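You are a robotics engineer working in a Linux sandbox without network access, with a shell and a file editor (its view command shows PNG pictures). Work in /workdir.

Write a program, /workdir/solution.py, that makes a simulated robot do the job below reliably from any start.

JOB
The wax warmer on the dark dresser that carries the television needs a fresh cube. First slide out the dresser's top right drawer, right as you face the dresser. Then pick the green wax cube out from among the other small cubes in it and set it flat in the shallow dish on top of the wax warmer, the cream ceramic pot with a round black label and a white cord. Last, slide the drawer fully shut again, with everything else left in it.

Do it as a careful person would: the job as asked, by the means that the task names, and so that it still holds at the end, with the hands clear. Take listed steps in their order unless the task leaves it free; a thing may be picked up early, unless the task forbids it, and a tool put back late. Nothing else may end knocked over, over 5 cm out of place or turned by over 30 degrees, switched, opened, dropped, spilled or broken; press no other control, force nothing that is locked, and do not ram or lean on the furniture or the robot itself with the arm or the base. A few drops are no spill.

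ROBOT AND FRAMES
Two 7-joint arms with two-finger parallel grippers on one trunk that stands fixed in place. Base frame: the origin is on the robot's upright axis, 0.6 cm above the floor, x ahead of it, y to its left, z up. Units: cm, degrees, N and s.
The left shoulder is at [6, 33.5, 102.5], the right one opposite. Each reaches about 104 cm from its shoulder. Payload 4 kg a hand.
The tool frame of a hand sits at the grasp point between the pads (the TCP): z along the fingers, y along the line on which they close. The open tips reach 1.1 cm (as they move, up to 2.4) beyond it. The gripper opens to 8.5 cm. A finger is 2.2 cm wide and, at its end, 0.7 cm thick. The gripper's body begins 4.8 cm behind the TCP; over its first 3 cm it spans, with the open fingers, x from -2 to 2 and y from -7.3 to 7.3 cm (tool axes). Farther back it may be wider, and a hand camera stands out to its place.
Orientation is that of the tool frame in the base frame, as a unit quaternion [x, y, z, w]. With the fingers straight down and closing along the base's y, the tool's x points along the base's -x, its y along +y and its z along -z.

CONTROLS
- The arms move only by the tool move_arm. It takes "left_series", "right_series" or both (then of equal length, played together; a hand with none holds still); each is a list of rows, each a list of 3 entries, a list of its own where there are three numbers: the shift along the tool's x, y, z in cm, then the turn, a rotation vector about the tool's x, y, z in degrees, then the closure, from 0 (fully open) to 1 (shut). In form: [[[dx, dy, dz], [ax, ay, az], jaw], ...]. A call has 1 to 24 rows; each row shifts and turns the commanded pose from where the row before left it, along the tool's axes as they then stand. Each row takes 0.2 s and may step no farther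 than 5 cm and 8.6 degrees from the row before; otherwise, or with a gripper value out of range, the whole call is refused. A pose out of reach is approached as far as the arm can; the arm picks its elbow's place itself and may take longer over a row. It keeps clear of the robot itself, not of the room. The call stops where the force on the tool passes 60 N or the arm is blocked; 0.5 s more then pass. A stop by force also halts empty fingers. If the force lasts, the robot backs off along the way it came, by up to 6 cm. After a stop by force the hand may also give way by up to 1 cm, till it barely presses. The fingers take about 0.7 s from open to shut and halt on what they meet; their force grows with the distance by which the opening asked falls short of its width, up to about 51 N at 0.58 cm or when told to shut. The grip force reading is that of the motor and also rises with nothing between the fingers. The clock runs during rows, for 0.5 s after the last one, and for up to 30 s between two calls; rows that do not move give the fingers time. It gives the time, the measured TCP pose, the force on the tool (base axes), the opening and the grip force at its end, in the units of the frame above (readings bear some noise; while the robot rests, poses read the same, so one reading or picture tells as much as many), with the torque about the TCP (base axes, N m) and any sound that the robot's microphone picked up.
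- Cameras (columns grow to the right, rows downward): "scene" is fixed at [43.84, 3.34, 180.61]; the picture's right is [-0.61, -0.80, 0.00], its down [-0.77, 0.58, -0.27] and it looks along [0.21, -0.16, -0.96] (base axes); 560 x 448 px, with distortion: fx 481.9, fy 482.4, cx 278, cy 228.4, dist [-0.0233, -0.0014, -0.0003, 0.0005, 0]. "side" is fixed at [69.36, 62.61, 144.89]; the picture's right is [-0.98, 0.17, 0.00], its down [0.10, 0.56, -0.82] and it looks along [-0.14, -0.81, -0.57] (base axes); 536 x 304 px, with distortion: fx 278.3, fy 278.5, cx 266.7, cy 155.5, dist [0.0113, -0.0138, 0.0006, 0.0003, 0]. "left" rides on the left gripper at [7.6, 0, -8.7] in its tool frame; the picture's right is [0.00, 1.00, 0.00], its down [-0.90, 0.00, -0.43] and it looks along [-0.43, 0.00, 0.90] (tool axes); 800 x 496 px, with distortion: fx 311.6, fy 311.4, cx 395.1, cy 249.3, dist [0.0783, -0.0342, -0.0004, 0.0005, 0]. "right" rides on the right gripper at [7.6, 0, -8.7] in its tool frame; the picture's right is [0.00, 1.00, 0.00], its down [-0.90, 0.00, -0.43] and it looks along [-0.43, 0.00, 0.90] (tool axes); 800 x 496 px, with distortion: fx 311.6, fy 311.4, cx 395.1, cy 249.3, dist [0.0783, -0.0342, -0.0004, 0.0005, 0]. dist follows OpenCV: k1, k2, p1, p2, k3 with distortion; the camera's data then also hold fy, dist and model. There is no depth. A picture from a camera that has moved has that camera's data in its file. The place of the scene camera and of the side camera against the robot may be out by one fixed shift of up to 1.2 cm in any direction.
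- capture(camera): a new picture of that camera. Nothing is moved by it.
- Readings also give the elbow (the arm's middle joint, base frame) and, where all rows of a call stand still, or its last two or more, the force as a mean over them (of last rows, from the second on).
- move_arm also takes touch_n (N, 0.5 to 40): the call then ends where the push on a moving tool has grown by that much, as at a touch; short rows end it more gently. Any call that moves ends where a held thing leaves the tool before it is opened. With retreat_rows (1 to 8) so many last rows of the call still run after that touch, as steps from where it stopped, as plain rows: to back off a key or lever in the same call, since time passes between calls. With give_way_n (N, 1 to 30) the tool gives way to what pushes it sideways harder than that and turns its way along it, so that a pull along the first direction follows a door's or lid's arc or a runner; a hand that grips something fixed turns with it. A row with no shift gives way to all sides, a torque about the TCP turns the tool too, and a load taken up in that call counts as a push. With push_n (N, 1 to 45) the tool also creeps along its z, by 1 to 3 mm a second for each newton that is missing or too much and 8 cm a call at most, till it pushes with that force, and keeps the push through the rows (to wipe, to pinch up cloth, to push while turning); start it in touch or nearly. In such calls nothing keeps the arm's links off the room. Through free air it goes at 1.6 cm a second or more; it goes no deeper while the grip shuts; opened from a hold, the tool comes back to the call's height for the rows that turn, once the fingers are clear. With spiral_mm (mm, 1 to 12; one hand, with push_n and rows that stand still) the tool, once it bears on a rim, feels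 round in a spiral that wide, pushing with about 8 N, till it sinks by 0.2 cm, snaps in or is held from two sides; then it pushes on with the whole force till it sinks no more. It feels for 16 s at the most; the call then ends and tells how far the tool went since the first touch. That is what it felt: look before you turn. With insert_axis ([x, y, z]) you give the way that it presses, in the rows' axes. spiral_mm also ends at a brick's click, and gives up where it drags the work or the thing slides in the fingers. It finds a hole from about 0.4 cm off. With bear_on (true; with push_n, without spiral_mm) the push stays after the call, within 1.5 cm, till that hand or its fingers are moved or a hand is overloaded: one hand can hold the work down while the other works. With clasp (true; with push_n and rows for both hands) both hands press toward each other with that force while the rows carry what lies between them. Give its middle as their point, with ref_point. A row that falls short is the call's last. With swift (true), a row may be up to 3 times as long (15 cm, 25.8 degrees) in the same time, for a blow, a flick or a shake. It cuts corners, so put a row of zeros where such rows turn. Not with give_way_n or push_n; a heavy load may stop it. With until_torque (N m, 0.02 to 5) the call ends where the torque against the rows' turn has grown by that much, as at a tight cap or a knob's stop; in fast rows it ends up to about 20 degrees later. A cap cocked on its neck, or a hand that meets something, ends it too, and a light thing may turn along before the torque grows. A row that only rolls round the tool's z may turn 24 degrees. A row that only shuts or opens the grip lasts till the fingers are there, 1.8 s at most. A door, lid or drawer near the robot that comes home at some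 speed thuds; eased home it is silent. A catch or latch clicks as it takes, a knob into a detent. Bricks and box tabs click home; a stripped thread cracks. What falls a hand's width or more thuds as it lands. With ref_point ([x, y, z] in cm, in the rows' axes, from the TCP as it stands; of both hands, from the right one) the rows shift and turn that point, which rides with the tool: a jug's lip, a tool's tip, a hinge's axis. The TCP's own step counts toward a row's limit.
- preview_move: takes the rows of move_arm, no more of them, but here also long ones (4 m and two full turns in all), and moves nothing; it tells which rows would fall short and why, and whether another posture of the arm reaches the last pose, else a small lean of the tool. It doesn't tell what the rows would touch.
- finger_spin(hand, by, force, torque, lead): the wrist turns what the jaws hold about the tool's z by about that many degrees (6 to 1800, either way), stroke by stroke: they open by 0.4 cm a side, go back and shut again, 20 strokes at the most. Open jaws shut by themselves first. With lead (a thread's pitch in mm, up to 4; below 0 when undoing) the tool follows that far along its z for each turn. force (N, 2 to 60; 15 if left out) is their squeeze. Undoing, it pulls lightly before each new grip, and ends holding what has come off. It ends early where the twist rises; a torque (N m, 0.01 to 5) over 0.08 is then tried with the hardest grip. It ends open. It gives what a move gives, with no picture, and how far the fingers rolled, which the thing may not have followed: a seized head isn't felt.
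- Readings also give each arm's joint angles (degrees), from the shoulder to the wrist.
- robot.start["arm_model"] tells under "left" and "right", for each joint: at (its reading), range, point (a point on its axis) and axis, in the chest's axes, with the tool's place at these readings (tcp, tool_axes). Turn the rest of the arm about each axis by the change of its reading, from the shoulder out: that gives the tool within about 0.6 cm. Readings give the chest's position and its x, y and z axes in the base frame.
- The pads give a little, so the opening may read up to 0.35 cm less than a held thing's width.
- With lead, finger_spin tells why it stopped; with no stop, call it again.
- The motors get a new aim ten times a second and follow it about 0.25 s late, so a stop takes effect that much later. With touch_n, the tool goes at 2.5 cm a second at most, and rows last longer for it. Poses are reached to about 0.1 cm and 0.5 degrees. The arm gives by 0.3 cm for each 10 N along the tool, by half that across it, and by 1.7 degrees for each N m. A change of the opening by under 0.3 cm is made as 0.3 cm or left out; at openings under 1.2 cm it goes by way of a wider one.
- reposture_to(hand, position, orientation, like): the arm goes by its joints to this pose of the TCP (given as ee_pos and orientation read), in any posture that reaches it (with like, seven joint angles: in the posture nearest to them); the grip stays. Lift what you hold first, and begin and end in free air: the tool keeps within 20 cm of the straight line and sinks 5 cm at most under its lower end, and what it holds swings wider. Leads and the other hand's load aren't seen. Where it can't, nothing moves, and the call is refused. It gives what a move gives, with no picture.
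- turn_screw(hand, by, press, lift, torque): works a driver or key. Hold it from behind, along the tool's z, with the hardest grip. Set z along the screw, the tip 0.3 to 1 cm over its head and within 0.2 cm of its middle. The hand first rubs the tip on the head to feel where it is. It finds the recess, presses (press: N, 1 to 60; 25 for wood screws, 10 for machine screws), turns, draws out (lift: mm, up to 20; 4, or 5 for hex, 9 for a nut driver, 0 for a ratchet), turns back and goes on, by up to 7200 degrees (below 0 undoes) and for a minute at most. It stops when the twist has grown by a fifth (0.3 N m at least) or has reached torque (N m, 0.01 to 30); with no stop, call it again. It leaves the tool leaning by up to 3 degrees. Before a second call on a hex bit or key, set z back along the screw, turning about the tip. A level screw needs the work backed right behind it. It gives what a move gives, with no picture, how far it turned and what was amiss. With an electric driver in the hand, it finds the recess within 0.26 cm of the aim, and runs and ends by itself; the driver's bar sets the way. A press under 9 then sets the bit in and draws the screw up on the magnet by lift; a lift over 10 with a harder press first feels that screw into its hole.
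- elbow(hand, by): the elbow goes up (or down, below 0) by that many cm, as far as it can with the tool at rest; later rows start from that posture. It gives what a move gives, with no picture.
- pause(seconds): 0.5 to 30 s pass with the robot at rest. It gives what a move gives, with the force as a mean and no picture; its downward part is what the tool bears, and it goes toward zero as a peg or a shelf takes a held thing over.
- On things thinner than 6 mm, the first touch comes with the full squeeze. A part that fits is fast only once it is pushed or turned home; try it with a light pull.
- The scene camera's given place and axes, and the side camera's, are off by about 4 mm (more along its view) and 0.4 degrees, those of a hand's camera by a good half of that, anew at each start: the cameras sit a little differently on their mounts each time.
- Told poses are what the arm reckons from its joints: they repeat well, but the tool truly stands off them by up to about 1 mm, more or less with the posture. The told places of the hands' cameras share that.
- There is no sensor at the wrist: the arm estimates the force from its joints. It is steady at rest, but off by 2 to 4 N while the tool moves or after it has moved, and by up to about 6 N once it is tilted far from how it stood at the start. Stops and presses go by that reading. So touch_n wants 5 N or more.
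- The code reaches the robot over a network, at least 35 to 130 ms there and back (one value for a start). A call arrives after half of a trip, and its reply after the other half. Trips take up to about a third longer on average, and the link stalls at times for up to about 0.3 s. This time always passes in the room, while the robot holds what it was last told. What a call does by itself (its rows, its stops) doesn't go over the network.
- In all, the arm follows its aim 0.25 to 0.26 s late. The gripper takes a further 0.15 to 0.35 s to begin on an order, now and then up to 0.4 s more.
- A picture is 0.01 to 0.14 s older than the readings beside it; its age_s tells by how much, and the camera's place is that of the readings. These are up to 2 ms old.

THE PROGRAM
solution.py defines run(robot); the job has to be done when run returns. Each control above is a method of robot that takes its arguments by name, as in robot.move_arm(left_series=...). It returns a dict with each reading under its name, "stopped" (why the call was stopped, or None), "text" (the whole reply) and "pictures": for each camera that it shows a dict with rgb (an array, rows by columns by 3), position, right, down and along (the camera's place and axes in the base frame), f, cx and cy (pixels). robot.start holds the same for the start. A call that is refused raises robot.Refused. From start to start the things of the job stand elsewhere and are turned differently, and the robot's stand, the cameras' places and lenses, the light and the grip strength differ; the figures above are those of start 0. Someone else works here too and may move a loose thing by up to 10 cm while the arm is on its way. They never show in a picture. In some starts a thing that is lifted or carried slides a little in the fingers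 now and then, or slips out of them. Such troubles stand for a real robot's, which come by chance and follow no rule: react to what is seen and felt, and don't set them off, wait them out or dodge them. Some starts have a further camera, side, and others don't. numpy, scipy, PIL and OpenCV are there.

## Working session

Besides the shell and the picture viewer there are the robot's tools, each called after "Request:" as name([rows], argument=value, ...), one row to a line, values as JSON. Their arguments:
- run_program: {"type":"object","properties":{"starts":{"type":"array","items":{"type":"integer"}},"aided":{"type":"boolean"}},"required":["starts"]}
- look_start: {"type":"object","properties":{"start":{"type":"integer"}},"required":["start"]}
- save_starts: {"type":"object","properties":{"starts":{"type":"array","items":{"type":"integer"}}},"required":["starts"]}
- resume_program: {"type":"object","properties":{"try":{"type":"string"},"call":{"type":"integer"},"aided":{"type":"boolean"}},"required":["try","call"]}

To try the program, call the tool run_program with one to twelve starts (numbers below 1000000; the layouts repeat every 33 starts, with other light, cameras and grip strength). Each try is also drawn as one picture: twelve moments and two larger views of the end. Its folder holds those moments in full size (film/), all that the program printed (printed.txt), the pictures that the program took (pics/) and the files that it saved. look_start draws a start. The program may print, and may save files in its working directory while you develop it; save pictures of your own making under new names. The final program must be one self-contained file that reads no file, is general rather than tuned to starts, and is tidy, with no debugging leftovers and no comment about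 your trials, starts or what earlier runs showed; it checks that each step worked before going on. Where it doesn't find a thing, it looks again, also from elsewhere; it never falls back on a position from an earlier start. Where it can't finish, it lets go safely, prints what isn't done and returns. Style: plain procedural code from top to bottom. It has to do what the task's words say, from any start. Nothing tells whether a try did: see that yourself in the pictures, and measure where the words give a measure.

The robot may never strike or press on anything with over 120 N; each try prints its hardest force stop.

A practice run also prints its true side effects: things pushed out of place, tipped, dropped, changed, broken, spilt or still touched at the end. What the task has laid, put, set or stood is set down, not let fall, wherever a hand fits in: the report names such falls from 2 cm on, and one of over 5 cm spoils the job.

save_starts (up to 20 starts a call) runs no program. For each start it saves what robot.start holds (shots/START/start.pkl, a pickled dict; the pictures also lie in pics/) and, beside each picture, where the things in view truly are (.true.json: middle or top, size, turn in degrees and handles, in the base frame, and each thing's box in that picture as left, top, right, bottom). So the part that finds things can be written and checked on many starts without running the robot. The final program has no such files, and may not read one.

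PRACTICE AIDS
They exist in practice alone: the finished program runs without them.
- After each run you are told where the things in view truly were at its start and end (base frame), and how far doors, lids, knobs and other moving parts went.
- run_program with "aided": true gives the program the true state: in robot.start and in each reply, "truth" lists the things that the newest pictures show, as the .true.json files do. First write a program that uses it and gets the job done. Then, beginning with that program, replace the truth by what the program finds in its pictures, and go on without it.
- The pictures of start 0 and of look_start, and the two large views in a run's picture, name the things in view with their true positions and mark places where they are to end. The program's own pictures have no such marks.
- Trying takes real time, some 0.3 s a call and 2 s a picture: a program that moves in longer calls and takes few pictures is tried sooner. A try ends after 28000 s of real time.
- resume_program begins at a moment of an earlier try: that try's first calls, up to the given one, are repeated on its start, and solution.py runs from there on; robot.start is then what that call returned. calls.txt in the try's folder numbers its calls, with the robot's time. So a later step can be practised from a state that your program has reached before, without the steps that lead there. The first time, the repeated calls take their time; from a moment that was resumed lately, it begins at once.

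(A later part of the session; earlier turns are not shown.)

Request:
run_program(starts=[9,0,4,10], aided=true)

```text
start 9: the program ran to its end; ended at 166 s after 81 calls; force stops 0; side effects: none; picture: runs/013_start9/film.png
truly, at the start (base frame, cm): top right dresser drawer middle [89.6, 0.1, 66.3], slid to 0.0 (shut 0.0, open 28.9); wax warmer dish top [65.9, -20.2, 101.4], turned -117.0 degrees; wax warmer middle [64.8, -22.4, 96.3], turned -117.0 degrees; wax warmer switch middle [66.7, -14.3, 93.3], turned to -12.0 degrees (shut -12.0, open 12.0); jar candle middle [77.5, -26.5, 94.8], turned -129.0 degrees
truly, at the end (base frame, cm): top right dresser drawer middle [89.6, 0.1, 66.3], slid to -0.0 (shut 0.0, open 28.9); wax cube middle [65.8, -20.5, 102.3], turned 70.0 degrees; wax warmer dish top [65.9, -20.2, 101.4], turned -117.0 degrees; wax warmer middle [64.8, -22.4, 96.3], turned -117.0 degrees
truly, parts that move: top right dresser drawer slides from 0 (shut) to 289 (open) mm: 0 at the start, 0 to 288.6 on the way, -0 at the end; wax warmer switch turns from -12 (shut) to 12 (open) degrees: -12 at the start, -12 to -12 on the way, -12 at the end; middle right dresser drawer slides from 0 (shut) to 289 (open) mm: 0 at the start, 0 to 0 on the way, 0 at the end; television power button slides from 0 (shut) to 2 (open) mm: -0 at the start, -0 to -0 on the way, -0 at the end
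HOLD 3.228675710576329 {'hand': 'left', 'side': 1, 'slant': 0, 'joints': array([-19.65,  56.99,   0.  ,  94.84,  81.91, -45.24,  55.2 ])}
OUT felt 28.85 seen 28.70 match 0.90 28.86
   POSTURE OFF [ 6.79 -1.46 11.84 -1.41 -0.85 -0.74  4.92]
CUBE [17.17  8.9  -6.7 ] 25  err [-0.02 -0.   -0.12] 1 tilt 0 
PLAN 0.5 camside 25 -10 [180.     0.     0.01   0.     0.1    0.25  -5.4  -10.  ]
CUBE [ 30.84 -11.83  35.  ] 18  err [-0.02 -0.04 -0.02] -1 tilt 0 [0.14 0.11 0.85]
The green cube lies in the dish.
   POSTURE OFF [-1.5   3.64  7.16  1.49 -2.75  1.26  8.19]
OUT felt 28.70 seen 28.65 match 0.87 28.86
SHUT True [ 76.34  10.83  67.25 140.62  -0.06] -0.0
The drawer is shut.

start 0: the program ran to its end; ended at 169 s after 82 calls; force stops 0; side effects: none; picture: runs/013_start0/film.png
truly, at the start (base frame, cm): top right dresser drawer middle [89.6, -13.7, 65.4], slid to 3.83 (shut 0.0, open 28.9); wax cube middle [69.4, -23.4, 59.8], turned -100.0 degrees; wax warmer dish top [65.1, -32.4, 100.5], turned -128.0 degrees; wax warmer middle [63.6, -34.3, 95.4], turned -128.0 degrees; wax warmer switch middle [67.0, -26.7, 92.4], turned to -12.0 degrees (shut -12.0, open 12.0); television power button middle [77.8, -33.5, 99.5], slid to -0.0 (shut 0.0, open 0.2)
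truly, at the end (base frame, cm): top right dresser drawer middle [92.1, -16.6, 65.4], slid to -0.0 (shut 0.0, open 28.9); wax cube middle [64.6, -31.6, 101.4], turned 50.0 degrees; wax warmer dish top [65.1, -32.4, 100.5], turned -128.0 degrees; cased model car middle [109.6, -2.1, 61.2], turned -140.0 degrees; trinket dish middle [120.0, 19.6, 89.2], turned -140.0 degrees; wax warmer middle [63.6, -34.3, 95.4], turned -128.0 degrees; wax warmer switch middle [67.0, -26.7, 92.4], turned to -12.0 degrees (shut -12.0, open 12.0)
truly, parts that move: top right dresser drawer slides from 0 (shut) to 289 (open) mm: 38.3 at the start, -0 to 288.6 on the way, -0 at the end; wax warmer switch turns from -12 (shut) to 12 (open) degrees: -12 at the start, -12 to -12 on the way, -12 at the end; television power button slides from 0 (shut) to 2 (open) mm: -0 at the start, -0 to -0 on the way, -0 at the end; middle right dresser drawer slides from 0 (shut) to 289 (open) mm: 0 at the start, 0 to 0 on the way, 0 at the end
HOLD 2.392203670178163 {'hand': 'left', 'side': 1, 'slant': 0, 'joints': array([ -9.06,  62.22,  -0.  ,  78.55,  92.78, -44.54,  39.54])}
OUT felt 29.00 seen 28.85 match 0.94 28.86
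   POSTURE OFF [10.99  0.44 12.84 -1.41  0.95 -0.44  2.12]
CUBE [21.33 17.47 -6.19] 38  err [ 0.01 -0.32  0.33] -2 tilt 0 
PLAN 3.5 camside -142 -15 [  0.     0.     0.89   0.06   0.93   1.44 151.78 -15.  ]
CUBE [ 30.26 -10.09  35.96] 9  err [-0.16  0.28  0.87] -0 tilt 0 [-0.16  0.36  0.71]
The green cube lies in the dish.
   POSTURE OFF [-1.2   3.94  7.56  1.59 -2.75  1.16  8.39]
OUT felt 28.85 seen 28.85 match 0.92 28.86
SHUT True [ 80.94  -3.85  66.27 130.58   0.06] -0.0
The drawer is shut.

start 4: the program ran to its end; ended at 173 s after 82 calls; force stops 0; side effects: none; picture: runs/013_start4/film.png
truly, at the start (base frame, cm): top right dresser drawer middle [87.1, 4.3, 66.1], slid to 2.67 (shut 0.0, open 28.9); wax cube middle [70.7, -17.3, 60.6], turned -51.0 degrees; wax warmer dish top [64.5, -16.8, 101.3], turned -120.0 degrees; wax warmer middle [63.3, -19.0, 96.1], turned -120.0 degrees; wax warmer switch middle [65.6, -10.9, 93.1], turned to -12.0 degrees (shut -12.0, open 12.0)
truly, at the end (base frame, cm): top right dresser drawer middle [89.0, 2.5, 66.1], slid to -0.0 (shut 0.0, open 28.9); wax cube middle [64.2, -16.5, 102.2], turned 70.0 degrees; wax warmer dish top [64.5, -16.8, 101.3], turned -120.0 degrees; trinket dish middle [111.7, 42.3, 90.0], turned -132.0 degrees
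truly, parts that move: top right dresser drawer slides from 0 (shut) to 289 (open) mm: 26.7 at the start, -0 to 288.2 on the way, -0 at the end; wax warmer switch turns from -12 (shut) to 12 (open) degrees: -12 at the start, -12 to -12 on the way, -12 at the end; middle right dresser drawer slides from 0 (shut) to 289 (open) mm: 0 at the start, 0 to 0 on the way, 0 at the end; television power button slides from 0 (shut) to 2 (open) mm: -0 at the start, -0 to -0 on the way, -0 at the end
HOLD 2.7447722001294235 {'hand': 'left', 'side': 1, 'slant': 0, 'joints': array([ -25.7 ,   57.59,    0.  ,   92.37,  -88.82,   49.19, -127.66])}
OUT felt 29.00 seen 28.90 match 0.89 28.82
   POSTURE OFF [ 6.39 -1.76 12.04 -1.51 -1.25 -0.64  5.62]
CUBE [26.4   9.52 -6.94] -8  err [-0.1   0.06 -0.  ] 1 tilt 0 
PLAN 5.4 camside -98 -10 [  0.     0.     2.12   1.47   1.75   1.39 120.29 -10.  ]
CUBE [ 30.1  -11.27  34.67] 21  err [-0.1   0.04  0.01] -1 tilt 0 [-0.03 -0.01  0.22]
The green cube lies in the dish.
   POSTURE OFF [-2.4   4.14  7.16  1.59 -3.25  1.36  9.19]
OUT felt 28.90 seen 28.80 match 0.88 28.82
SHUT True [ 75.76  13.64  67.59 138.22   0.17] -0.0
The drawer is shut.

start 10: the program ran to its end; ended at 194 s after 90 calls; force stops 0; side effects: none; picture: runs/013_start10/film.png
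truly, at the start (base frame, cm): top right dresser drawer middle [77.8, 49.5, 65.4], slid to 0.0 (shut 0.0, open 28.9); wax warmer dish top [69.7, 19.4, 100.5], turned -83.0 degrees; wax warmer middle [70.0, 16.9, 95.4], turned -83.0 degrees; wax warmer switch middle [67.0, 24.7, 92.4], turned to -12.0 degrees (shut -12.0, open 12.0); television power button middle [79.5, 27.5, 99.5], slid to -0.0 (shut 0.0, open 0.2); jar candle middle [82.9, 20.8, 94.0], turned -95.0 degrees
truly, at the end (base frame, cm): top right dresser drawer middle [77.8, 49.5, 65.4], slid to 0.0 (shut 0.0, open 28.9); wax cube middle [68.9, 20.0, 101.4], turned -80.0 degrees; wax warmer dish top [69.7, 19.4, 100.5], turned -83.0 degrees
truly, parts that move: top right dresser drawer slides from 0 (shut) to 289 (open) mm: 0 at the start, 0 to 288.6 on the way, 0 at the end; wax warmer switch turns from -12 (shut) to 12 (open) degrees: -12 at the start, -12 to -12 on the way, -12 at the end; television power button slides from 0 (shut) to 2 (open) mm: -0 at the start, -0 to -0 on the way, -0 at the end; middle right dresser drawer slides from 0 (shut) to 289 (open) mm: 0 at the start, 0 to 0 on the way, 0 at the end
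HOLD 5.0 {'hand': 'left', 'side': 1, 'slant': 35, 'joints': array([-70.3 ,  67.45,  -0.  ,  75.05, 126.74, -82.09,  34.57])}
OUT felt 28.91 seen 28.95 match 0.44 28.86
   POSTURE OFF [ 4.92 -0.69  8.26 -1.73  0.44  3.47  0.39]
   POSTURE OFF [ 6.51  1.55  8.18 -1.23 -2.04  0.28  4.81]
   POSTURE OFF [ 3.5  -0.2   8.09 -1.04 -0.82 -0.82  5.12]
CUBE [ 9.75 21.15 -6.98] 11  err [-0.12  0.29 -0.37] 1 tilt 0 
PLAN 31.5 camside -169 -25 [  0.     0.    24.69   4.34   4.53   1.61  92.79 -25.  ]
CUBE [30.44 -9.51 35.28] 13  err [-0.11  0.31  0.28] -0 tilt 0 [-0.71  0.26  0.34]
The green cube lies in the dish.
OUT felt 28.95 seen 28.95 match 0.40 28.86
SHUT True [ 61.06  51.08  66.36 176.77  -0.02] 0.0
The drawer is shut.
```

View /workdir/runs/013_start10/film.png

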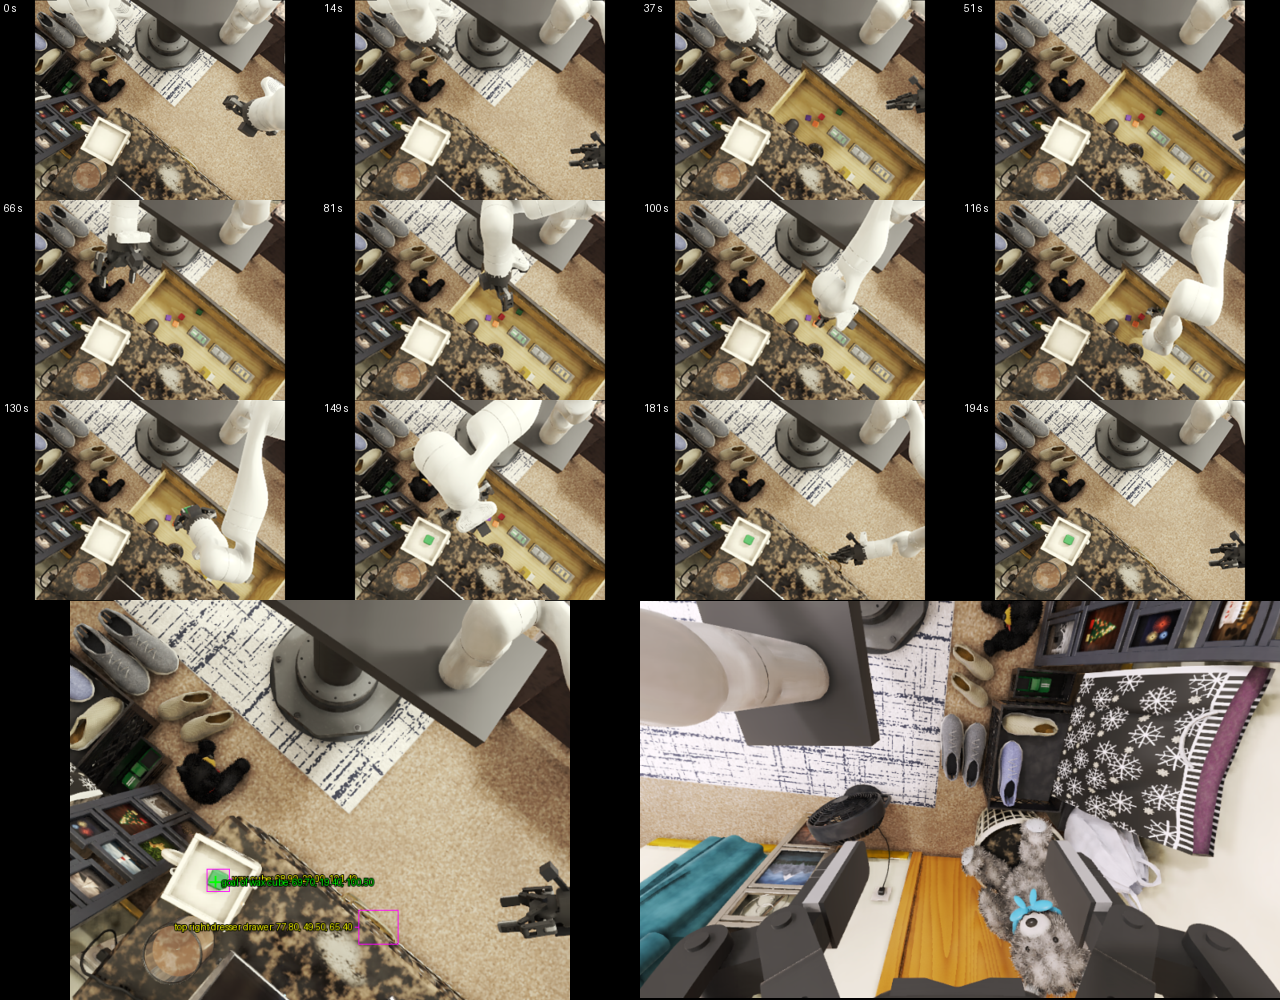

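```bash
cd /workdir/runs; for r in 013_*; do echo == $r; grep '^#  ' $r/moves.txt | grep -v POSTURE | sed 's/stopped in row.*the tool got/STOP/' | cut -c1-170; done
```

```text
== 013_start0
#    FRONT [0.21 0.35 0.31] 0.09
#    slid to 29.03 STOP [ 2.75 -1.06 -0.5 ]
#    WARMER [ 30.35 -10.47  35.25] [-0.21  0.83  1.06]
#    fit 2 ['0.064', '0.182'] 0.025 [ 53.4   -4.55  60.13 -11.78   2.58   1.77]
#    refit (array([-0.41, -0.01,  0.  ]), 3.5595344797440243)
#    feel STOP -0.78 F 4.3 [ 0.03  0.03 -0.78]
#    GRIP across -0.37 along -0.08 low corner over floor 0.63 yaw 1.7
#    gripped 2.64 51.1
#    dish 36 [162.97 167.34 249.91 251.16]
#    feel STOP -0.84 F 2.2 [-0.13  0.1  -0.84]
#    fit 2 ['0.064', '0.237'] 0.032 [ 64.54 -31.28 102.27  49.63   2.55   1.75]
#    slid to -0.02 STOP [ 0.03  0.42 -0.8 ]
== 013_start10
#    FRONT [-0.09  0.24  0.4 ] -0.01
#    slid to 28.91 STOP [-0.65  2.45 -2.4 ]
#    WARMER [31.09 -9.9  34.94] [-0.01  0.76  0.84]
#    fit 2 ['0.139', '0.354'] 0.048 [39.32 42.74 59.43  7.21  2.68  1.77]
#    refit (array([-0.14, -0.02,  0.  ]), -1.1326937443418965)
#    feel STOP 0.00 F 0.4 [-0.07  0.08  0.  ]
#    GRIP across 0.24 along -0.44 low corner over floor 0.57 yaw 0.1
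#    gripped 2.75 69.5
#    dish 41 [129.1  223.54 251.2  254.61]
#    feel STOP -0.56 F 2.5 [ 0.01  0.09 -0.56]
#    fit 2 ['0.038', '0.235'] 0.025 [ 68.6   20.13 101.68   9.8    2.64   1.8 ]
#    slid to 0.22 STOP [-3.06  5.41 -3.1 ]
== 013_start4
#    FRONT [0.43 0.68 0.84] 0.16
#    slid to 29.14 STOP [ 2.13 -5.26 -1.8 ]
#    WARMER [ 30.13 -11.26  34.45] [-0.09  0.47  0.69]
#    fit 2 ['0.109', '0.273'] 0.040 [51.22  0.22 60.6  39.71  2.53  1.72]
#    refit (array([-0.06, -0.12,  0.  ]), -0.8929645259292409)
#    feel STOP -0.48 F 0.5 [ 0.    0.05 -0.48]
#    GRIP across 0.04 along -0.03 low corner over floor 0.57 yaw -0.2
#    gripped 2.48 98.2
#    dish 34 [ 96.96 127.75 207.87 230.1 ]
#    feel STOP -0.47 F -0.1 [ 0.04 -0.05 -0.47]
#    fit 2 ['0.042', '0.201'] 0.028 [ 64.24 -16.4  102.21  69.35   2.51   1.72]
#    slid to 0.23 STOP [-2.8  -1.93  0.5 ]
== 013_start9
#    FRONT [0.15 0.51 0.38] -0.03
#    slid to 28.85 STOP [ 1.21 -1.52  1.9 ]
#    WARMER [ 30.68 -11.91  34.15] [ 0.12 -0.23  0.03]
#    fit 2 ['0.088', '0.203'] 0.036 [ 58.51   3.21  60.58 -14.6    2.67   1.83]
#    refit (array([ 0.05, -0.04,  0.  ]), -0.5139899119887472)
#    feel STOP -0.27 F 3.0 [ 0.02 -0.   -0.27]
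#    GRIP across 0.12 along -0.07 low corner over floor 0.57 yaw 0.9
#    gripped 2.76 43.4
#    dish 32 [ 71.29 133.2  192.25 214.  ]
#    feel STOP 0.37 F -2.1 [-0.14 -0.07  0.37]
#    fit 2 ['0.039', '0.240'] 0.025 [ 65.85 -20.51 102.28  68.94   2.59   1.75]
#    slid to -0.17 STOP [-1.37  3.06  2.4 ]
```

Request:
run_program(starts=[1,2,3,5,6,7,8,11,12,13,14], aided=true)

```text
start 1: the program ran to its end; ended at 167 s after 83 calls; force stops 0; side effects: none; picture: runs/014_start1/film.png
truly, at the start (base frame, cm): top right dresser drawer middle [88.9, 4.7, 66.4], slid to 5.37 (shut 0.0, open 28.9); wax warmer dish top [67.5, -17.4, 101.6], turned -122.0 degrees; wax warmer middle [66.2, -19.5, 96.4], turned -122.0 degrees
truly, at the end (base frame, cm): top right dresser drawer middle [92.8, 0.9, 66.4], slid to -0.0 (shut 0.0, open 28.9); wax cube middle [66.7, -17.2, 102.5], turned 22.0 degrees; wax warmer dish top [67.5, -17.4, 101.6], turned -122.0 degrees; trinket dish middle [116.9, 39.8, 90.4], turned -134.0 degrees
truly, parts that move: top right dresser drawer slides from 0 (shut) to 289 (open) mm: 53.7 at the start, -0 to 288.6 on the way, -0 at the end; middle right dresser drawer slides from 0 (shut) to 289 (open) mm: 0 at the start, 0 to 0 on the way, 0 at the end; wax warmer switch turns from -12 (shut) to 12 (open) degrees: -12 at the start, -12 to -12 on the way, -12 at the end; television power button slides from 0 (shut) to 2 (open) mm: -0 at the start, -0 to -0 on the way, -0 at the end
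HOLD 2.386581350914065 {'hand': 'left', 'side': 1, 'slant': 0, 'joints': array([ -25.63,   60.71,    0.  ,   82.46,  -81.72,   50.72, -136.4 ])}
OUT felt 28.87 seen 28.70 match 0.94 28.86
   POSTURE OFF [ 5.89 -2.66 12.94 -1.51 -2.25 -0.84  6.72]
CUBE [-3.69 16.71 -6.08] 17  err [-0.11 -0.19  0.5 ] 0 tilt 0 
PLAN 27.8 camside -73 35 [  0.     0.6   22.58   0.32   0.32   2.3  -43.27  35.  ]
CUBE [ 30.85 -11.06  35.16] -23  err [0.3  0.01 0.14] 1 tilt 0 [0.78 0.57 0.33]
The green cube lies in the dish.
   POSTURE OFF [-2.6   4.04  6.66  1.39 -3.05  1.46  8.89]
OUT felt 28.70 seen 28.70 match 0.91 28.86
SHUT True [ 79.84  12.58  67.57 136.11   0.08] -0.0
The drawer is shut.

start 2: the program ran to its end; ended at 173 s after 82 calls; force stops 0; side effects: none; picture: runs/014_start2/film.png
truly, at the start (base frame, cm): top right dresser drawer middle [85.7, -8.3, 66.7], slid to 2.82 (shut 0.0, open 28.9); wax cube middle [72.3, -24.9, 61.1], turned -17.0 degrees; wax warmer dish top [60.8, -26.5, 101.8], turned -127.0 degrees; wax warmer middle [59.3, -28.4, 96.7], turned -127.0 degrees; wax warmer switch middle [62.6, -20.7, 93.7], turned to -12.0 degrees (shut -12.0, open 12.0); television power button middle [73.4, -27.4, 100.8], slid to -0.0 (shut 0.0, open 0.2); jar candle middle [71.2, -34.6, 95.1], turned -139.0 degrees
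truly, at the end (base frame, cm): top right dresser drawer middle [87.6, -10.4, 66.7], slid to -0.0 (shut 0.0, open 28.9); wax cube middle [60.6, -26.3, 102.7], turned -20.0 degrees; wax warmer dish top [60.8, -26.5, 101.8], turned -127.0 degrees; wax warmer middle [59.3, -28.4, 96.7], turned -127.0 degrees; trinket dish middle [115.1, 26.2, 90.5], turned -139.0 degrees; wax warmer switch middle [62.6, -20.7, 93.7], turned to -12.0 degrees (shut -12.0, open 12.0)
truly, parts that move: top right dresser drawer slides from 0 (shut) to 289 (open) mm: 28.2 at the start, -0 to 288.6 on the way, -0 at the end; wax warmer switch turns from -12 (shut) to 12 (open) degrees: -12 at the start, -12 to -12 on the way, -12 at the end; television power button slides from 0 (shut) to 2 (open) mm: -0 at the start, -0 to -0 on the way, -0 at the end; middle right dresser drawer slides from 0 (shut) to 289 (open) mm: 0 at the start, 0 to 0 on the way, 0 at the end
HOLD 2.5474633497855064 {'hand': 'left', 'side': 1, 'slant': 0, 'joints': array([ -15.03,   59.48,    0.  ,   85.91,  -87.93,   47.27, -133.86])}
OUT felt 28.76 seen 28.65 match 0.93 28.86
   POSTURE OFF [ 6.09 -2.46 12.54 -1.61 -1.75 -0.64  6.32]
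CUBE [21.01  8.01 -6.25] 33  err [-0.04  0.07  0.24] 1 tilt 0 
PLAN 1.4 camside 33 -10 [ 90.     0.     0.97   0.03   0.1    0.26  -4.26 -10.  ]
CUBE [ 30.72 -11.27  35.57] 27  err [-0.06  0.17  0.45] -2 tilt 0 [-0.13  0.26  0.96]
The green cube lies in the dish.
   POSTURE OFF [-2.9   4.34  6.66  1.49 -3.25  1.56  9.09]
OUT felt 28.65 seen 28.65 match 0.91 28.86
SHUT True [ 76.39   2.49  67.63 131.03  -0.11] -0.0
The drawer is shut.

start 3: the program ran to its end; ended at 170 s after 83 calls; force stops 0; side effects: none; picture: runs/014_start3/film.png
truly, at the start (base frame, cm): top right dresser drawer middle [86.2, -13.4, 66.7], slid to 0.0 (shut 0.0, open 28.9); wax warmer dish top [58.7, -28.3, 101.9], turned -130.0 degrees; wax warmer middle [57.1, -30.2, 96.7], turned -130.0 degrees; wax warmer switch middle [60.8, -22.6, 93.7], turned to -12.0 degrees (shut -12.0, open 12.0); television power button middle [71.3, -29.8, 100.8], slid to -0.0 (shut 0.0, open 0.2); jar candle middle [68.8, -36.9, 95.2], turned -142.0 degrees
truly, at the end (base frame, cm): top right dresser drawer middle [86.2, -13.4, 66.7], slid to -0.0 (shut 0.0, open 28.9); wax cube middle [58.7, -28.0, 102.8], turned 50.0 degrees; wax warmer dish top [58.7, -28.3, 101.9], turned -130.0 degrees; wax warmer middle [57.1, -30.2, 96.7], turned -130.0 degrees; trinket dish middle [115.4, 21.8, 90.7], turned -142.0 degrees; wax warmer switch middle [60.8, -22.6, 93.7], turned to -12.0 degrees (shut -12.0, open 12.0)
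truly, parts that move: top right dresser drawer slides from 0 (shut) to 289 (open) mm: 0 at the start, 0 to 288 on the way, -0 at the end; wax warmer switch turns from -12 (shut) to 12 (open) degrees: -12 at the start, -12 to -12 on the way, -12 at the end; television power button slides from 0 (shut) to 2 (open) mm: -0 at the start, -0 to -0 on the way, -0 at the end; middle right dresser drawer slides from 0 (shut) to 289 (open) mm: 0 at the start, 0 to 0 on the way, 0 at the end
HOLD 2.50573049004998 {'hand': 'left', 'side': 1, 'slant': 0, 'joints': array([ -10.1 ,   60.71,    0.  ,   81.79,  -86.76,   46.24, -137.9 ])}
OUT felt 28.93 seen 28.70 match 0.91 28.78
CUBE [12.03  9.61 -6.89] -1  err [-0.01  0.1   0.08] -2 tilt 0 
PLAN 0.5 camside -1 -5 [90.    0.    0.02  0.    0.16  0.29 13.14 -5.  ]
CUBE [ 30.08 -11.77  34.64] 11  err [0.   0.04 0.02] -1 tilt 0 [-0.14 -0.05  0.44]
The green cube lies in the dish.
   POSTURE OFF [-1.98  4.03  8.76  1.7  -3.36  1.29  9.65]
OUT felt 28.70 seen 28.60 match 0.85 28.78
SHUT True [ 75.    -0.08  68.12 128.17   0.04] -0.0
The drawer is shut.

start 5: the program ran to its end; ended at 181 s after 84 calls; force stops 0; side effects: none; picture: runs/014_start5/film.png
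truly, at the start (base frame, cm): top right dresser drawer middle [95.6, -4.2, 66.2], slid to 0.0 (shut 0.0, open 28.9); wax warmer dish top [70.6, -22.8, 101.4], turned -121.0 degrees; wax warmer middle [69.3, -24.9, 96.2], turned -121.0 degrees; wax warmer switch middle [71.8, -17.0, 93.2], turned to -12.0 degrees (shut -12.0, open 12.0)
truly, at the end (base frame, cm): top right dresser drawer middle [95.6, -4.2, 66.2], slid to -0.0 (shut 0.0, open 28.9); wax cube middle [70.7, -22.3, 102.3], turned -110.0 degrees; wax warmer dish top [70.6, -22.8, 101.4], turned -121.0 degrees
truly, parts that move: top right dresser drawer slides from 0 (shut) to 289 (open) mm: 0 at the start, 0 to 288.6 on the way, -0 at the end; wax warmer switch turns from -12 (shut) to 12 (open) degrees: -12 at the start, -12 to -12 on the way, -12 at the end; middle right dresser drawer slides from 0 (shut) to 289 (open) mm: 0 at the start, 0 to 0 on the way, 0 at the end; television power button slides from 0 (shut) to 2 (open) mm: -0 at the start, -0 to -0 on the way, -0 at the end
HOLD 2.385098528387643 {'hand': 'left', 'side': 1, 'slant': 0, 'joints': array([ -14.8 ,   64.19,    0.  ,   73.57,  -84.45,   44.5 , -144.77])}
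OUT felt 28.75 seen 28.50 match 0.88 28.86
   POSTURE OFF [ 6.19 -2.86 13.54 -1.71 -2.45 -0.54  7.12]
CUBE [22.1   7.94 -5.78] 4  err [-0.3  -0.08  0.58] -1 tilt 0 
PLAN 1.7 camside 4 -15 [ 90.     0.     0.82   0.     0.13   0.53  19.5  -15.  ]
CUBE [ 30.68 -11.03  35.56] 24  err [0.2  0.19 0.32] 1 tilt 0 [0.04 0.06 0.4 ]
The green cube lies in the dish.
   POSTURE OFF [-2.8   4.24  6.66  1.49 -3.15  1.46  9.09]
OUT felt 28.50 seen 28.50 match 0.88 28.86
SHUT True [ 83.78   7.3   66.92 136.59  -0.32] -0.0
The drawer is shut.

start 6: the program ran to its end; ended at 167 s after 81 calls; force stops 0; side effects: none; picture: runs/014_start6/film.png
truly, at the start (base frame, cm): top right dresser drawer middle [86.9, -4.0, 66.0], slid to 0.0 (shut 0.0, open 28.9); wax warmer dish top [62.1, -23.0, 101.2], turned -120.0 degrees; wax warmer middle [60.9, -25.2, 96.0], turned -120.0 degrees; wax warmer switch middle [63.3, -17.1, 93.0], turned to -12.0 degrees (shut -12.0, open 12.0)
truly, at the end (base frame, cm): top right dresser drawer middle [86.9, -4.0, 66.0], slid to -0.0 (shut 0.0, open 28.9); wax cube middle [61.8, -22.7, 102.2], turned -40.0 degrees; wax warmer dish top [62.1, -23.0, 101.2], turned -120.0 degrees; wax warmer middle [60.9, -25.2, 96.0], turned -120.0 degrees
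truly, parts that move: top right dresser drawer slides from 0 (shut) to 289 (open) mm: 0 at the start, 0 to 288.6 on the way, -0 at the end; wax warmer switch turns from -12 (shut) to 12 (open) degrees: -12 at the start, -12 to -12 on the way, -12 at the end; television power button slides from 0 (shut) to 2 (open) mm: -0 at the start, -0 to -0 on the way, -0 at the end; middle right dresser drawer slides from 0 (shut) to 289 (open) mm: 0 at the start, 0 to 0 on the way, 0 at the end
HOLD 3.3410072081427677 {'hand': 'left', 'side': 1, 'slant': 0, 'joints': array([ -17.47,   56.1 ,    0.  ,   96.6 ,  -98.13,   45.75, -123.66])}
OUT felt 28.87 seen 28.70 match 0.90 28.86
   POSTURE OFF [ 4.69 -2.46 11.34 -1.41 -1.95 -0.84  6.22]
CUBE [16.02  4.65 -6.35] -4  err [-0.15  0.05  0.25] 0 tilt 0 
PLAN 2.8 camside -4 -25 [ 90.     0.     1.23   0.     0.01   0.82   6.98 -25.  ]
CUBE [ 30.59 -11.41  35.38] 3  err [-0.09  0.12  0.39] 1 tilt 0 [-0.11 -0.07  0.53]
The green cube lies in the dish.
   POSTURE OFF [-2.4   4.44  7.36  1.69 -3.35  1.26  9.39]
OUT felt 28.70 seen 28.70 match 0.88 28.86
SHUT True [ 74.08   7.68  67.2  137.51  -0.08] -0.0
The drawer is shut.

start 7: the program ran to its end; ended at 207 s after 101 calls; force stops 0; side effects: none; picture: runs/014_start7/film.png
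truly, at the start (base frame, cm): top right dresser drawer middle [85.2, -11.5, 65.0], slid to 3.54 (shut 0.0, open 28.9); wax warmer dish top [60.4, -29.7, 100.1], turned -128.0 degrees; wax warmer middle [58.9, -31.7, 95.0], turned -128.0 degrees; wax warmer switch middle [62.3, -24.1, 92.0], turned to -12.0 degrees (shut -12.0, open 12.0); television power button middle [73.0, -30.9, 99.1], slid to -0.0 (shut 0.0, open 0.2); jar candle middle [70.6, -38.1, 93.7], turned -140.0 degrees
truly, at the end (base frame, cm): top right dresser drawer middle [87.5, -14.2, 65.0], slid to -0.0 (shut 0.0, open 28.9); wax cube middle [60.2, -28.8, 101.1], turned -103.0 degrees; wax warmer dish top [60.4, -29.7, 100.1], turned -128.0 degrees; wax warmer middle [58.9, -31.7, 95.0], turned -128.0 degrees; cased model car middle [95.7, -8.8, 60.8], turned -140.0 degrees; wax warmer switch middle [62.3, -24.1, 92.0], turned to -12.0 degrees (shut -12.0, open 12.0); cased model car middle [85.7, -17.2, 60.8], turned -140.0 degrees
truly, parts that move: top right dresser drawer slides from 0 (shut) to 289 (open) mm: 35.4 at the start, -0 to 288.4 on the way, -0 at the end; wax warmer switch turns from -12 (shut) to 12 (open) degrees: -12 at the start, -12 to -12 on the way, -12 at the end; television power button slides from 0 (shut) to 2 (open) mm: -0 at the start, -0 to -0 on the way, -0 at the end; middle right dresser drawer slides from 0 (shut) to 289 (open) mm: 0 at the start, 0 to 0 on the way, 0 at the end
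HOLD 2.5222322360273868 {'hand': 'left', 'side': 1, 'slant': 0, 'joints': array([ -11.79,   60.71,    0.  ,   85.34,  -89.91,   46.31, -132.98])}
OUT felt 28.96 seen 28.85 match 0.94 28.84
CUBE [20.79 15.13 -5.27] 6  err [-0.29 -0.4   1.27] -0 tilt 0 
PLAN 0.9 camside -174 -5 [  0.     0.     0.03   0.     0.18   0.71 -56.51  -5.  ]
Trying again: the cube wasn't gripped
CUBE [21.11 15.85 -5.28] 5  err [-0.04  0.25  1.26] -0 tilt 0 
PLAN 1.3 camside -175 -10 [  0.     0.     0.35   0.06   0.17   0.7  -55.51 -10.  ]
CUBE [30.39 -9.75 36.3 ] 37  err [0.06 0.64 1.24] 0 tilt 0 [-0.2   0.69  0.44]
The green cube lies in the dish.
   POSTURE OFF [-3.2   4.24  6.46  1.29 -3.25  1.66  9.19]
OUT felt 28.85 seen 28.85 match 0.91 28.84
SHUT True [ 76.92  -1.42  65.85 130.14  -0.11] -0.0
The drawer is shut.

start 8: the program ran to its end; ended at 184 s after 84 calls; force stops 0; side effects: none; picture: runs/014_start8/film.png
truly, at the start (base frame, cm): top right dresser drawer middle [92.1, 4.0, 65.0], slid to 2.56 (shut 0.0, open 28.9); wax warmer dish top [70.8, -18.4, 100.1], turned -116.0 degrees; wax warmer middle [69.7, -20.6, 95.0], turned -116.0 degrees; wax warmer switch middle [71.5, -12.4, 92.0], turned to -12.0 degrees (shut -12.0, open 12.0); jar candle middle [82.5, -24.5, 93.6], turned -128.0 degrees
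truly, at the end (base frame, cm): top right dresser drawer middle [94.1, 2.4, 65.0], slid to -0.0 (shut 0.0, open 28.9); wax cube middle [69.9, -18.0, 101.1], turned -110.0 degrees; wax warmer dish top [70.8, -18.4, 100.1], turned -116.0 degrees; trinket dish middle [114.3, 43.4, 88.9], turned -128.0 degrees
truly, parts that move: top right dresser drawer slides from 0 (shut) to 289 (open) mm: 25.6 at the start, -0 to 288.6 on the way, -0 at the end; wax warmer switch turns from -12 (shut) to 12 (open) degrees: -12 at the start, -12 to -12 on the way, -12 at the end; middle right dresser drawer slides from 0 (shut) to 289 (open) mm: 0 at the start, 0 to 0 on the way, 0 at the end; television power button slides from 0 (shut) to 2 (open) mm: -0 at the start, -0 to -0 on the way, -0 at the end
HOLD 2.6746032089156713 {'hand': 'left', 'side': 1, 'slant': 0, 'joints': array([ -21.95,   61.41,    0.  ,   87.91,  -94.51,   45.55, -128.39])}
OUT felt 28.78 seen 28.60 match 0.91 28.86
   POSTURE OFF [ 6.59 -2.16 12.84 -1.51 -1.75 -0.74  5.92]
CUBE [25.08  8.52 -6.45] 35  err [ 0.16  0.08 -0.01] 0 tilt 0 
PLAN 1.5 camside -55 -15 [  0.     0.     0.2    0.     0.11   0.92  73.7  -15.  ]
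CUBE [ 30.34 -10.62  35.38] 18  err [-0.13  0.16  0.22] -1 tilt 0 [-0.    0.38  0.22]
The green cube lies in the dish.
   POSTURE OFF [-3.6   4.44  6.26  1.39 -3.35  1.66  9.49]
OUT felt 28.60 seen 28.60 match 0.91 28.86
SHUT True [ 80.44  12.56  66.02 141.51  -0.03] -0.0
The drawer is shut.

start 11: the program ran to its end; ended at 164 s after 80 calls; force stops 0; side effects: none; picture: runs/014_start11/film.png
truly, at the start (base frame, cm): top right dresser drawer middle [86.2, -5.6, 66.7], slid to 4.01 (shut 0.0, open 28.9); wax warmer dish top [63.2, -26.1, 101.9], turned -124.0 degrees; wax warmer middle [61.9, -28.2, 96.7], turned -124.0 degrees; wax warmer switch middle [64.7, -20.3, 93.7], turned to -12.0 degrees (shut -12.0, open 12.0)
truly, at the end (base frame, cm): top right dresser drawer middle [89.0, -8.5, 66.7], slid to -0.0 (shut 0.0, open 28.9); wax cube middle [62.2, -25.8, 102.8], turned -20.0 degrees; wax warmer dish top [63.2, -26.1, 101.9], turned -124.0 degrees; wax warmer middle [61.9, -28.2, 96.7], turned -124.0 degrees; trinket dish middle [114.3, 29.6, 90.6], turned -136.0 degrees; wax warmer switch middle [64.7, -20.3, 93.7], turned to -12.0 degrees (shut -12.0, open 12.0)
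truly, parts that move: top right dresser drawer slides from 0 (shut) to 289 (open) mm: 40.1 at the start, -0 to 288.6 on the way, -0 at the end; wax warmer switch turns from -12 (shut) to 12 (open) degrees: -12 at the start, -12 to -12 on the way, -12 at the end; middle right dresser drawer slides from 0 (shut) to 289 (open) mm: 0 at the start, 0 to 0 on the way, 0 at the end; television power button slides from 0 (shut) to 2 (open) mm: -0 at the start, -0 to -0 on the way, -0 at the end
HOLD 2.808419088612845 {'hand': 'left', 'side': 1, 'slant': 0, 'joints': array([ -16.26,   57.91,    0.  ,   92.04,  -94.12,   46.16, -127.57])}
OUT felt 28.99 seen 28.80 match 0.91 28.86
   POSTURE OFF [ 1.28  2.37  8.02  1.59 -1.47  1.63  6.49]
CUBE [16.16  9.51 -6.38] 27  err [ 0.31 -0.01  0.24] 1 tilt 0 
PLAN 2.4 camside 27 -10 [ 90.    -0.6    0.7    0.     0.12   0.24  -1.03 -10.  ]
CUBE [ 31.08 -10.61  35.42] 26  err [ 0.2  -0.01  0.44] 0 tilt 0 [0.36 0.89 0.55]
The green cube lies in the dish.
   POSTURE OFF [-2.2   3.94  6.86  1.49 -2.85  1.26  8.69]
OUT felt 28.80 seen 28.75 match 0.85 28.86
SHUT True [ 76.74   3.47  67.84 134.39   0.09] -0.0
The drawer is shut.

start 12: the program ran to its end; ended at 184 s after 85 calls; force stops 0; side effects: none; picture: runs/014_start12/film.png
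truly, at the start (base frame, cm): top right dresser drawer middle [95.1, -1.0, 65.2], slid to 0.0 (shut 0.0, open 28.9); wax warmer dish top [71.1, -21.0, 100.3], turned -118.0 degrees; wax warmer middle [69.9, -23.2, 95.2], turned -118.0 degrees
truly, at the end (base frame, cm): top right dresser drawer middle [95.1, -1.0, 65.2], slid to 0.0 (shut 0.0, open 28.9); wax cube middle [70.9, -20.7, 101.2], turned 70.0 degrees; wax warmer dish top [71.1, -21.0, 100.3], turned -118.0 degrees; trinket dish middle [116.7, 39.3, 89.1], turned -130.0 degrees
truly, parts that move: top right dresser drawer slides from 0 (shut) to 289 (open) mm: 0 at the start, 0 to 288.6 on the way, 0 at the end; wax warmer switch turns from -12 (shut) to 12 (open) degrees: -12 at the start, -12 to -12 on the way, -12 at the end; middle right dresser drawer slides from 0 (shut) to 289 (open) mm: 0 at the start, 0 to 0 on the way, 0 at the end; television power button slides from 0 (shut) to 2 (open) mm: -0 at the start, -0 to -0 on the way, -0 at the end
HOLD 2.5726462111902664 {'hand': 'left', 'side': 1, 'slant': 0, 'joints': array([ -17.11,   62.23,    0.  ,   81.83,  -91.79,   43.61, -135.73])}
OUT felt 28.74 seen 28.70 match 0.88 28.86
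   POSTURE OFF [ 5.69 -2.66 12.64 -1.51 -2.05 -0.74  6.42]
CUBE [11.17  6.01 -6.21] 31  err [-0.21  0.04  0.32] -2 tilt 0 
PLAN 1.9 camside 31 -25 [180.     0.     0.38   0.     0.     0.87 -11.35 -25.  ]
CUBE [ 30.65 -11.56  34.84] 19  err [ 0.13 -0.21 -0.23] -1 tilt 0 [ 0.03 -0.45  0.05]
The green cube lies in the dish.
   POSTURE OFF [-2.5   4.04  6.66  1.59 -3.05  1.26  8.89]
OUT felt 28.70 seen 28.65 match 0.92 28.79
SHUT True [ 82.08   9.86  66.04 139.88  -0.15] 0.0
The drawer is shut.

start 13: the program ran to its end; ended at 171 s after 83 calls; force stops 0; side effects: none; picture: runs/014_start13/film.png
truly, at the start (base frame, cm): top right dresser drawer middle [88.2, -10.4, 66.7], slid to 0.0 (shut 0.0, open 28.9); wax warmer dish top [61.6, -26.9, 101.9], turned -126.0 degrees; wax warmer middle [60.2, -28.9, 96.7], turned -126.0 degrees; wax warmer switch middle [63.3, -21.1, 93.7], turned to -12.0 degrees (shut -12.0, open 12.0)
truly, at the end (base frame, cm): top right dresser drawer middle [88.2, -10.4, 66.7], slid to 0.0 (shut 0.0, open 28.9); wax cube middle [61.3, -26.6, 102.8], turned -30.0 degrees; wax warmer dish top [61.6, -26.9, 101.9], turned -126.0 degrees; wax warmer middle [60.2, -28.9, 96.7], turned -126.0 degrees; trinket dish middle [115.1, 26.6, 90.6], turned -138.0 degrees; wax warmer switch middle [63.3, -21.1, 93.7], turned to -12.0 degrees (shut -12.0, open 12.0)
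truly, parts that move: top right dresser drawer slides from 0 (shut) to 289 (open) mm: 0 at the start, 0 to 288.6 on the way, 0 at the end; wax warmer switch turns from -12 (shut) to 12 (open) degrees: -12 at the start, -12 to -12 on the way, -12 at the end; television power button slides from 0 (shut) to 2 (open) mm: -0 at the start, -0 to -0 on the way, -0 at the end; middle right dresser drawer slides from 0 (shut) to 289 (open) mm: 0 at the start, 0 to 0 on the way, 0 at the end
HOLD 2.5625804086514274 {'hand': 'left', 'side': 1, 'slant': 0, 'joints': array([ -11.71,   60.46,    0.  ,   82.71,  -88.72,   45.19, -137.03])}
OUT felt 28.64 seen 28.65 match 0.86 28.86
CUBE [11.5   9.91 -5.89] 38  err [0.12 0.03 0.44] -2 tilt 0 
PLAN 2.9 camside -52 5 [  0.     0.     0.88   1.44   1.61   0.37 -19.87   5.  ]
CUBE [ 31.06 -11.09  35.59] 18  err [-0.04  0.15  0.32] 0 tilt 0 [-0.25  0.14  0.41]
The green cube lies in the dish.
   POSTURE OFF [-2.9   4.54  7.16  1.59 -3.55  1.46  9.49]
OUT felt 28.65 seen 28.65 match 0.88 28.86
SHUT True [ 77.11   2.43  67.53 131.83  -0.15] 0.0
The drawer is shut.

start 14: the program ran to its end; ended at 171 s after 84 calls; force stops 0; side effects: none; picture: runs/014_start14/film.png
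truly, at the start (base frame, cm): top right dresser drawer middle [86.0, 0.7, 65.7], slid to 3.81 (shut 0.0, open 28.9); wax warmer dish top [63.3, -20.2, 100.9], turned -122.0 degrees; wax warmer middle [62.0, -22.3, 95.7], turned -122.0 degrees; wax warmer switch middle [64.7, -14.4, 92.7], turned to -12.0 degrees (shut -12.0, open 12.0); jar candle middle [74.4, -27.5, 94.5], turned -134.0 degrees
truly, at the end (base frame, cm): top right dresser drawer middle [88.7, -2.0, 65.7], slid to 0.0 (shut 0.0, open 28.9); wax cube middle [62.7, -19.6, 101.7], turned -170.0 degrees; wax warmer dish top [63.3, -20.2, 100.9], turned -122.0 degrees; cased model car middle [95.5, 5.0, 61.6], turned -134.0 degrees; cased model car middle [104.6, 14.3, 61.6], turned -134.0 degrees; trinket dish middle [113.1, 36.7, 89.6], turned -134.0 degrees; cased model car middle [86.5, -4.3, 61.6], turned -134.0 degrees; wax warmer middle [62.0, -22.3, 95.7], turned -122.0 degrees
truly, parts that move: top right dresser drawer slides from 0 (shut) to 289 (open) mm: 38.1 at the start, -0 to 288.6 on the way, 0 at the end; wax warmer switch turns from -12 (shut) to 12 (open) degrees: -12 at the start, -12 to -12 on the way, -12 at the end; middle right dresser drawer slides from 0 (shut) to 289 (open) mm: 0 at the start, 0 to 0 on the way, 0 at the end; television power button slides from 0 (shut) to 2 (open) mm: -0 at the start, -0 to -0 on the way, -0 at the end
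HOLD 2.6338128770182956 {'hand': 'left', 'side': 1, 'slant': 0, 'joints': array([ -22.48,   60.11,    0.  ,   90.22,  -89.97,   48.7 , -127.18])}
OUT felt 28.98 seen 28.85 match 0.93 28.86
   POSTURE OFF [ 5.09 -2.56 11.84 -1.41 -1.85 -0.84  6.62]
CUBE [23.01 19.22 -6.02] 17  err [ 0.18 -0.05  0.24] -0 tilt 0 
PLAN 8.5 camside -163 -15 [  0.     0.6    5.02   0.11   0.73   1.31 -52.59 -15.  ]
CUBE [ 30.46 -10.24  35.75] -36  err [-0.13  0.31  0.4 ] 0 tilt 0 [-0.44  0.6   0.29]
The green cube lies in the dish.
   POSTURE OFF [-3.4   4.54  6.66  1.49 -3.55  1.56  9.59]
OUT felt 28.85 seen 28.85 match 0.90 28.86
SHUT True [ 76.63   9.69  66.28 135.56  -0.01] 0.0
The drawer is shut.
```

```bash
cd /workdir/runs; for r in 014_*; do echo == $r; grep '^#  ' $r/moves.txt | grep -v 'POSTURE\|fit 2\|dish' | sed 's/stopped in row.*the tool got/STOP/; s/^#  //' | cut -c1-110 | tr '\n' '|'; echo; done
```

```text
== 014_start1
  FRONT [0.59 0.67 0.48] 0.03|  slid to 28.87 STOP [-1.59 -1.94 -0.5 ]|  WARMER [ 29.98 -11.47  34.82] [-0.16  0.32  0.71]|  refit (array([-0.02, -0.14,  0.  ]), -1.8953538076847396)|  feel STOP 0.18 F 1.1 [0.25 0.17 0.18]|  GRIP across -0.53 along 0.76 low corner over floor 1.73 yaw -2.1|  gripped 2.44 75.0|  feel STOP 0.66 F 1.8 [-0.08  0.04  0.66]|  slid to -0.13 STOP [-3.03 -0.55 -2.4 ]|
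== 014_start11
  FRONT [0.34 0.48 0.52] 0.11|  slid to 28.99 STOP [ 0.47 -2.34  0.5 ]|  WARMER [ 30.56 -11.42  34.87] [0.17 0.1  0.79]|  refit (array([0.43, 0.03, 0.  ]), -1.163468173615244)|  feel STOP -0.65 F 3.7 [ 0.04  0.   -0.65]|  GRIP across 0.21 along -0.88 low corner over floor 0.55 yaw -0.1|  gripped 2.73 90.2|  feel STOP -0.57 F 2.3 [-0.01 -0.06 -0.57]|  slid to 0.11 STOP [-1.55  0.16  0.1 ]|
== 014_start12
  FRONT [0.13 0.47 0.33] -0.07|  slid to 28.74 STOP [-1.31  1.24  1.  ]|  WARMER [ 30.69 -11.11  34.79] [0.08 0.59 0.62]|  refit (array([-0.33,  0.04,  0.  ]), 0.9689909307748685)|  feel STOP -0.81 F -0.7 [ 0.06  0.06 -0.81]|  GRIP across -0.32 along 0.26 low corner over floor 0.52 yaw -0.7|  gripped 2.61 47.1|  feel STOP -0.15 F 2.3 [ 0.04  0.04 -0.15]|  slid to -0.14 STOP [2.94 6.28 2.2 ]|
== 014_start13
  FRONT [-0.32  0.37  0.13] -0.18|  slid to 28.64 STOP [ 0.71 -1.24  2.2 ]|  WARMER [ 31.28 -11.28  35.17] [0.2  0.4  0.81]|  refit (array([-0.01, -0.04,  0.  ]), 1.8900769629740488)|  feel STOP -0.90 F 1.8 [-0.01 -0.1  -0.9 ]|  GRIP across 0.10 along -0.22 low corner over floor 0.53 yaw -0.4|  gripped 2.55 39.6|  feel STOP -0.67 F -0.2 [ 0.01 -0.11 -0.67]|  slid to -0.17 STOP [0.19 2.18 1.4 ]|
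== 014_start14
  FRONT [0.12 0.46 0.05] 0.18|  slid to 28.98 STOP [ 1.42 -0.41  1.5 ]|  WARMER [ 30.76 -10.92  35.46] [0.16 0.48 0.92]|  refit (array([0.07, 0.47, 0.  ]), 0.04475696325094113)|  feel STOP -0.62 F 1.0 [ 0.01  0.01 -0.62]|  GRIP across 0.27 along 0.42 low corner over floor 0.63 yaw -0.5|  gripped 2.6 36.2|  feel STOP -0.68 F -0.4 [-0.12  0.   -0.68]|  slid to -0.17 STOP [3.43 2.94 2.5 ]|
== 014_start2
  FRONT [-0.03  0.51  0.29] -0.09|  slid to 28.76 STOP [ 2.3  -0.51 -2.2 ]|  WARMER [ 30.8  -11.55  34.61] [0.04 0.18 0.4 ]|  refit (array([0.08, 0.19, 0.  ]), -0.6015912075319615)|  feel STOP -0.64 F 1.5 [ 0.01  0.   -0.64]|  GRIP across -0.30 along -0.01 low corner over floor 0.58 yaw 0.7|  gripped 2.62 55.1|  feel STOP -0.15 F 0.7 [-0.06  0.09 -0.15]|  slid to -0.09 STOP [ 0.13  3.96 -0.6 ]|
== 014_start3
  FRONT [0.51 0.82 0.88] 0.07|  slid to 28.93 STOP [ 4.43 -1.1  -1.5 ]|  WARMER [ 30.23 -11.75  34.2 ] [-0.03  0.29  0.48]|  refit (array([0.12, 0.02, 0.  ]), 4.931867010984424)|  feel STOP -0.56 F 1.6 [ 0.02  0.08 -0.56]|  GRIP across -0.04 along -0.02 low corner over floor 0.61 yaw 3.1|  gripped 2.72 87.9|  feel STOP -0.24 F 2.1 [ 0.04  0.06 -0.24]|  slid to 0.03 STOP [-3.21  4.73 -1.9 ]|
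== 014_start5
  FRONT [-0.27 -0.03  0.26] -0.24|  slid to 28.75 STOP [ 3.34 -3.31  1.  ]|  WARMER [ 30.63 -11.08  35.16] [-0.28  0.41  0.82]|  refit (array([-0.14,  0.12,  0.  ]), 1.5280373388161417)|  feel STOP -1.00 F 2.6 [-0.04  0.09 -1.  ]|  GRIP across -0.28 along 0.16 low corner over floor 0.59 yaw 0.2|  gripped 2.45 58.9|  feel STOP -0.18 F 2.0 [ 0.01  0.08 -0.18]|  slid to -0.23 STOP [ 4.05 -0.67  0.5 ]|
== 014_start6
  FRONT [0.02 0.67 0.6 ] -0.11|  slid to 28.87 STOP [ 0.27 -1.33  1.  ]|  WARMER [ 30.71 -11.37  34.86] [0.01 0.59 0.86]|  refit (array([-0.02,  0.15,  0.  ]), -0.29159651402838344)|  feel STOP -0.77 F 0.4 [ 0.12 -0.01 -0.77]|  GRIP across -0.22 along 0.10 low corner over floor 0.52 yaw -0.2|  gripped 2.66 91.4|  feel STOP -0.68 F 1.1 [ 0.1  -0.03 -0.68]|  slid to -0.13 STOP [-4.38  3.06  0.6 ]|
== 014_start7
  FRONT [0.   0.28 0.44] 0.04|  slid to 28.96 STOP [-0.29 -1.68  2.4 ]|  WARMER [ 30.44 -10.47  35.86] [-0.31  0.74  1.8 ]|  refit (array([-0.56, -0.03,  0.  ]), 0.03750081158062462)|  feel None -1.70 F 1.6 [-0.07 -0.03 -1.7 ]|  GRIP across -0.17 along -0.03 low corner over floor 1.79 yaw -0.5|  gripped 0.0 49.9|  refit (array([ 0.12, -0.43,  0.  ]), 0.7581457384586546)|  feel None -1.77 F 1.2 [ 0.02  0.04 -1.77]|  GRIP across -0.19 along 0.12 low corner over floor 1.74 yaw 0.1|  gripped 2.67 59.8|  feel STOP -0.33 F 1.9 [ 0.05  0.01 -0.33]|  slid to 0.05 STOP [0.4  1.38 2.7 ]|
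== 014_start8
  FRONT [0.47 0.43 0.34] -0.10|  slid to 28.78 STOP [-2.1  -3.44 -0.3 ]|  WARMER [ 30.25 -11.    35.16] [0.03 0.74 1.  ]|  refit (array([ 0.12, -0.03,  0.  ]), -0.6176398194044066)|  feel STOP -0.45 F 0.6 [-0.06 -0.09 -0.45]|  GRIP across 0.07 along -0.18 low corner over floor 0.61 yaw -0.4|  gripped 2.69 45.2|  feel STOP -0.69 F 0.2 [-0.08 -0.02 -0.69]|  slid to -0.19 STOP [-3.43  1.31  0.2 ]|
```

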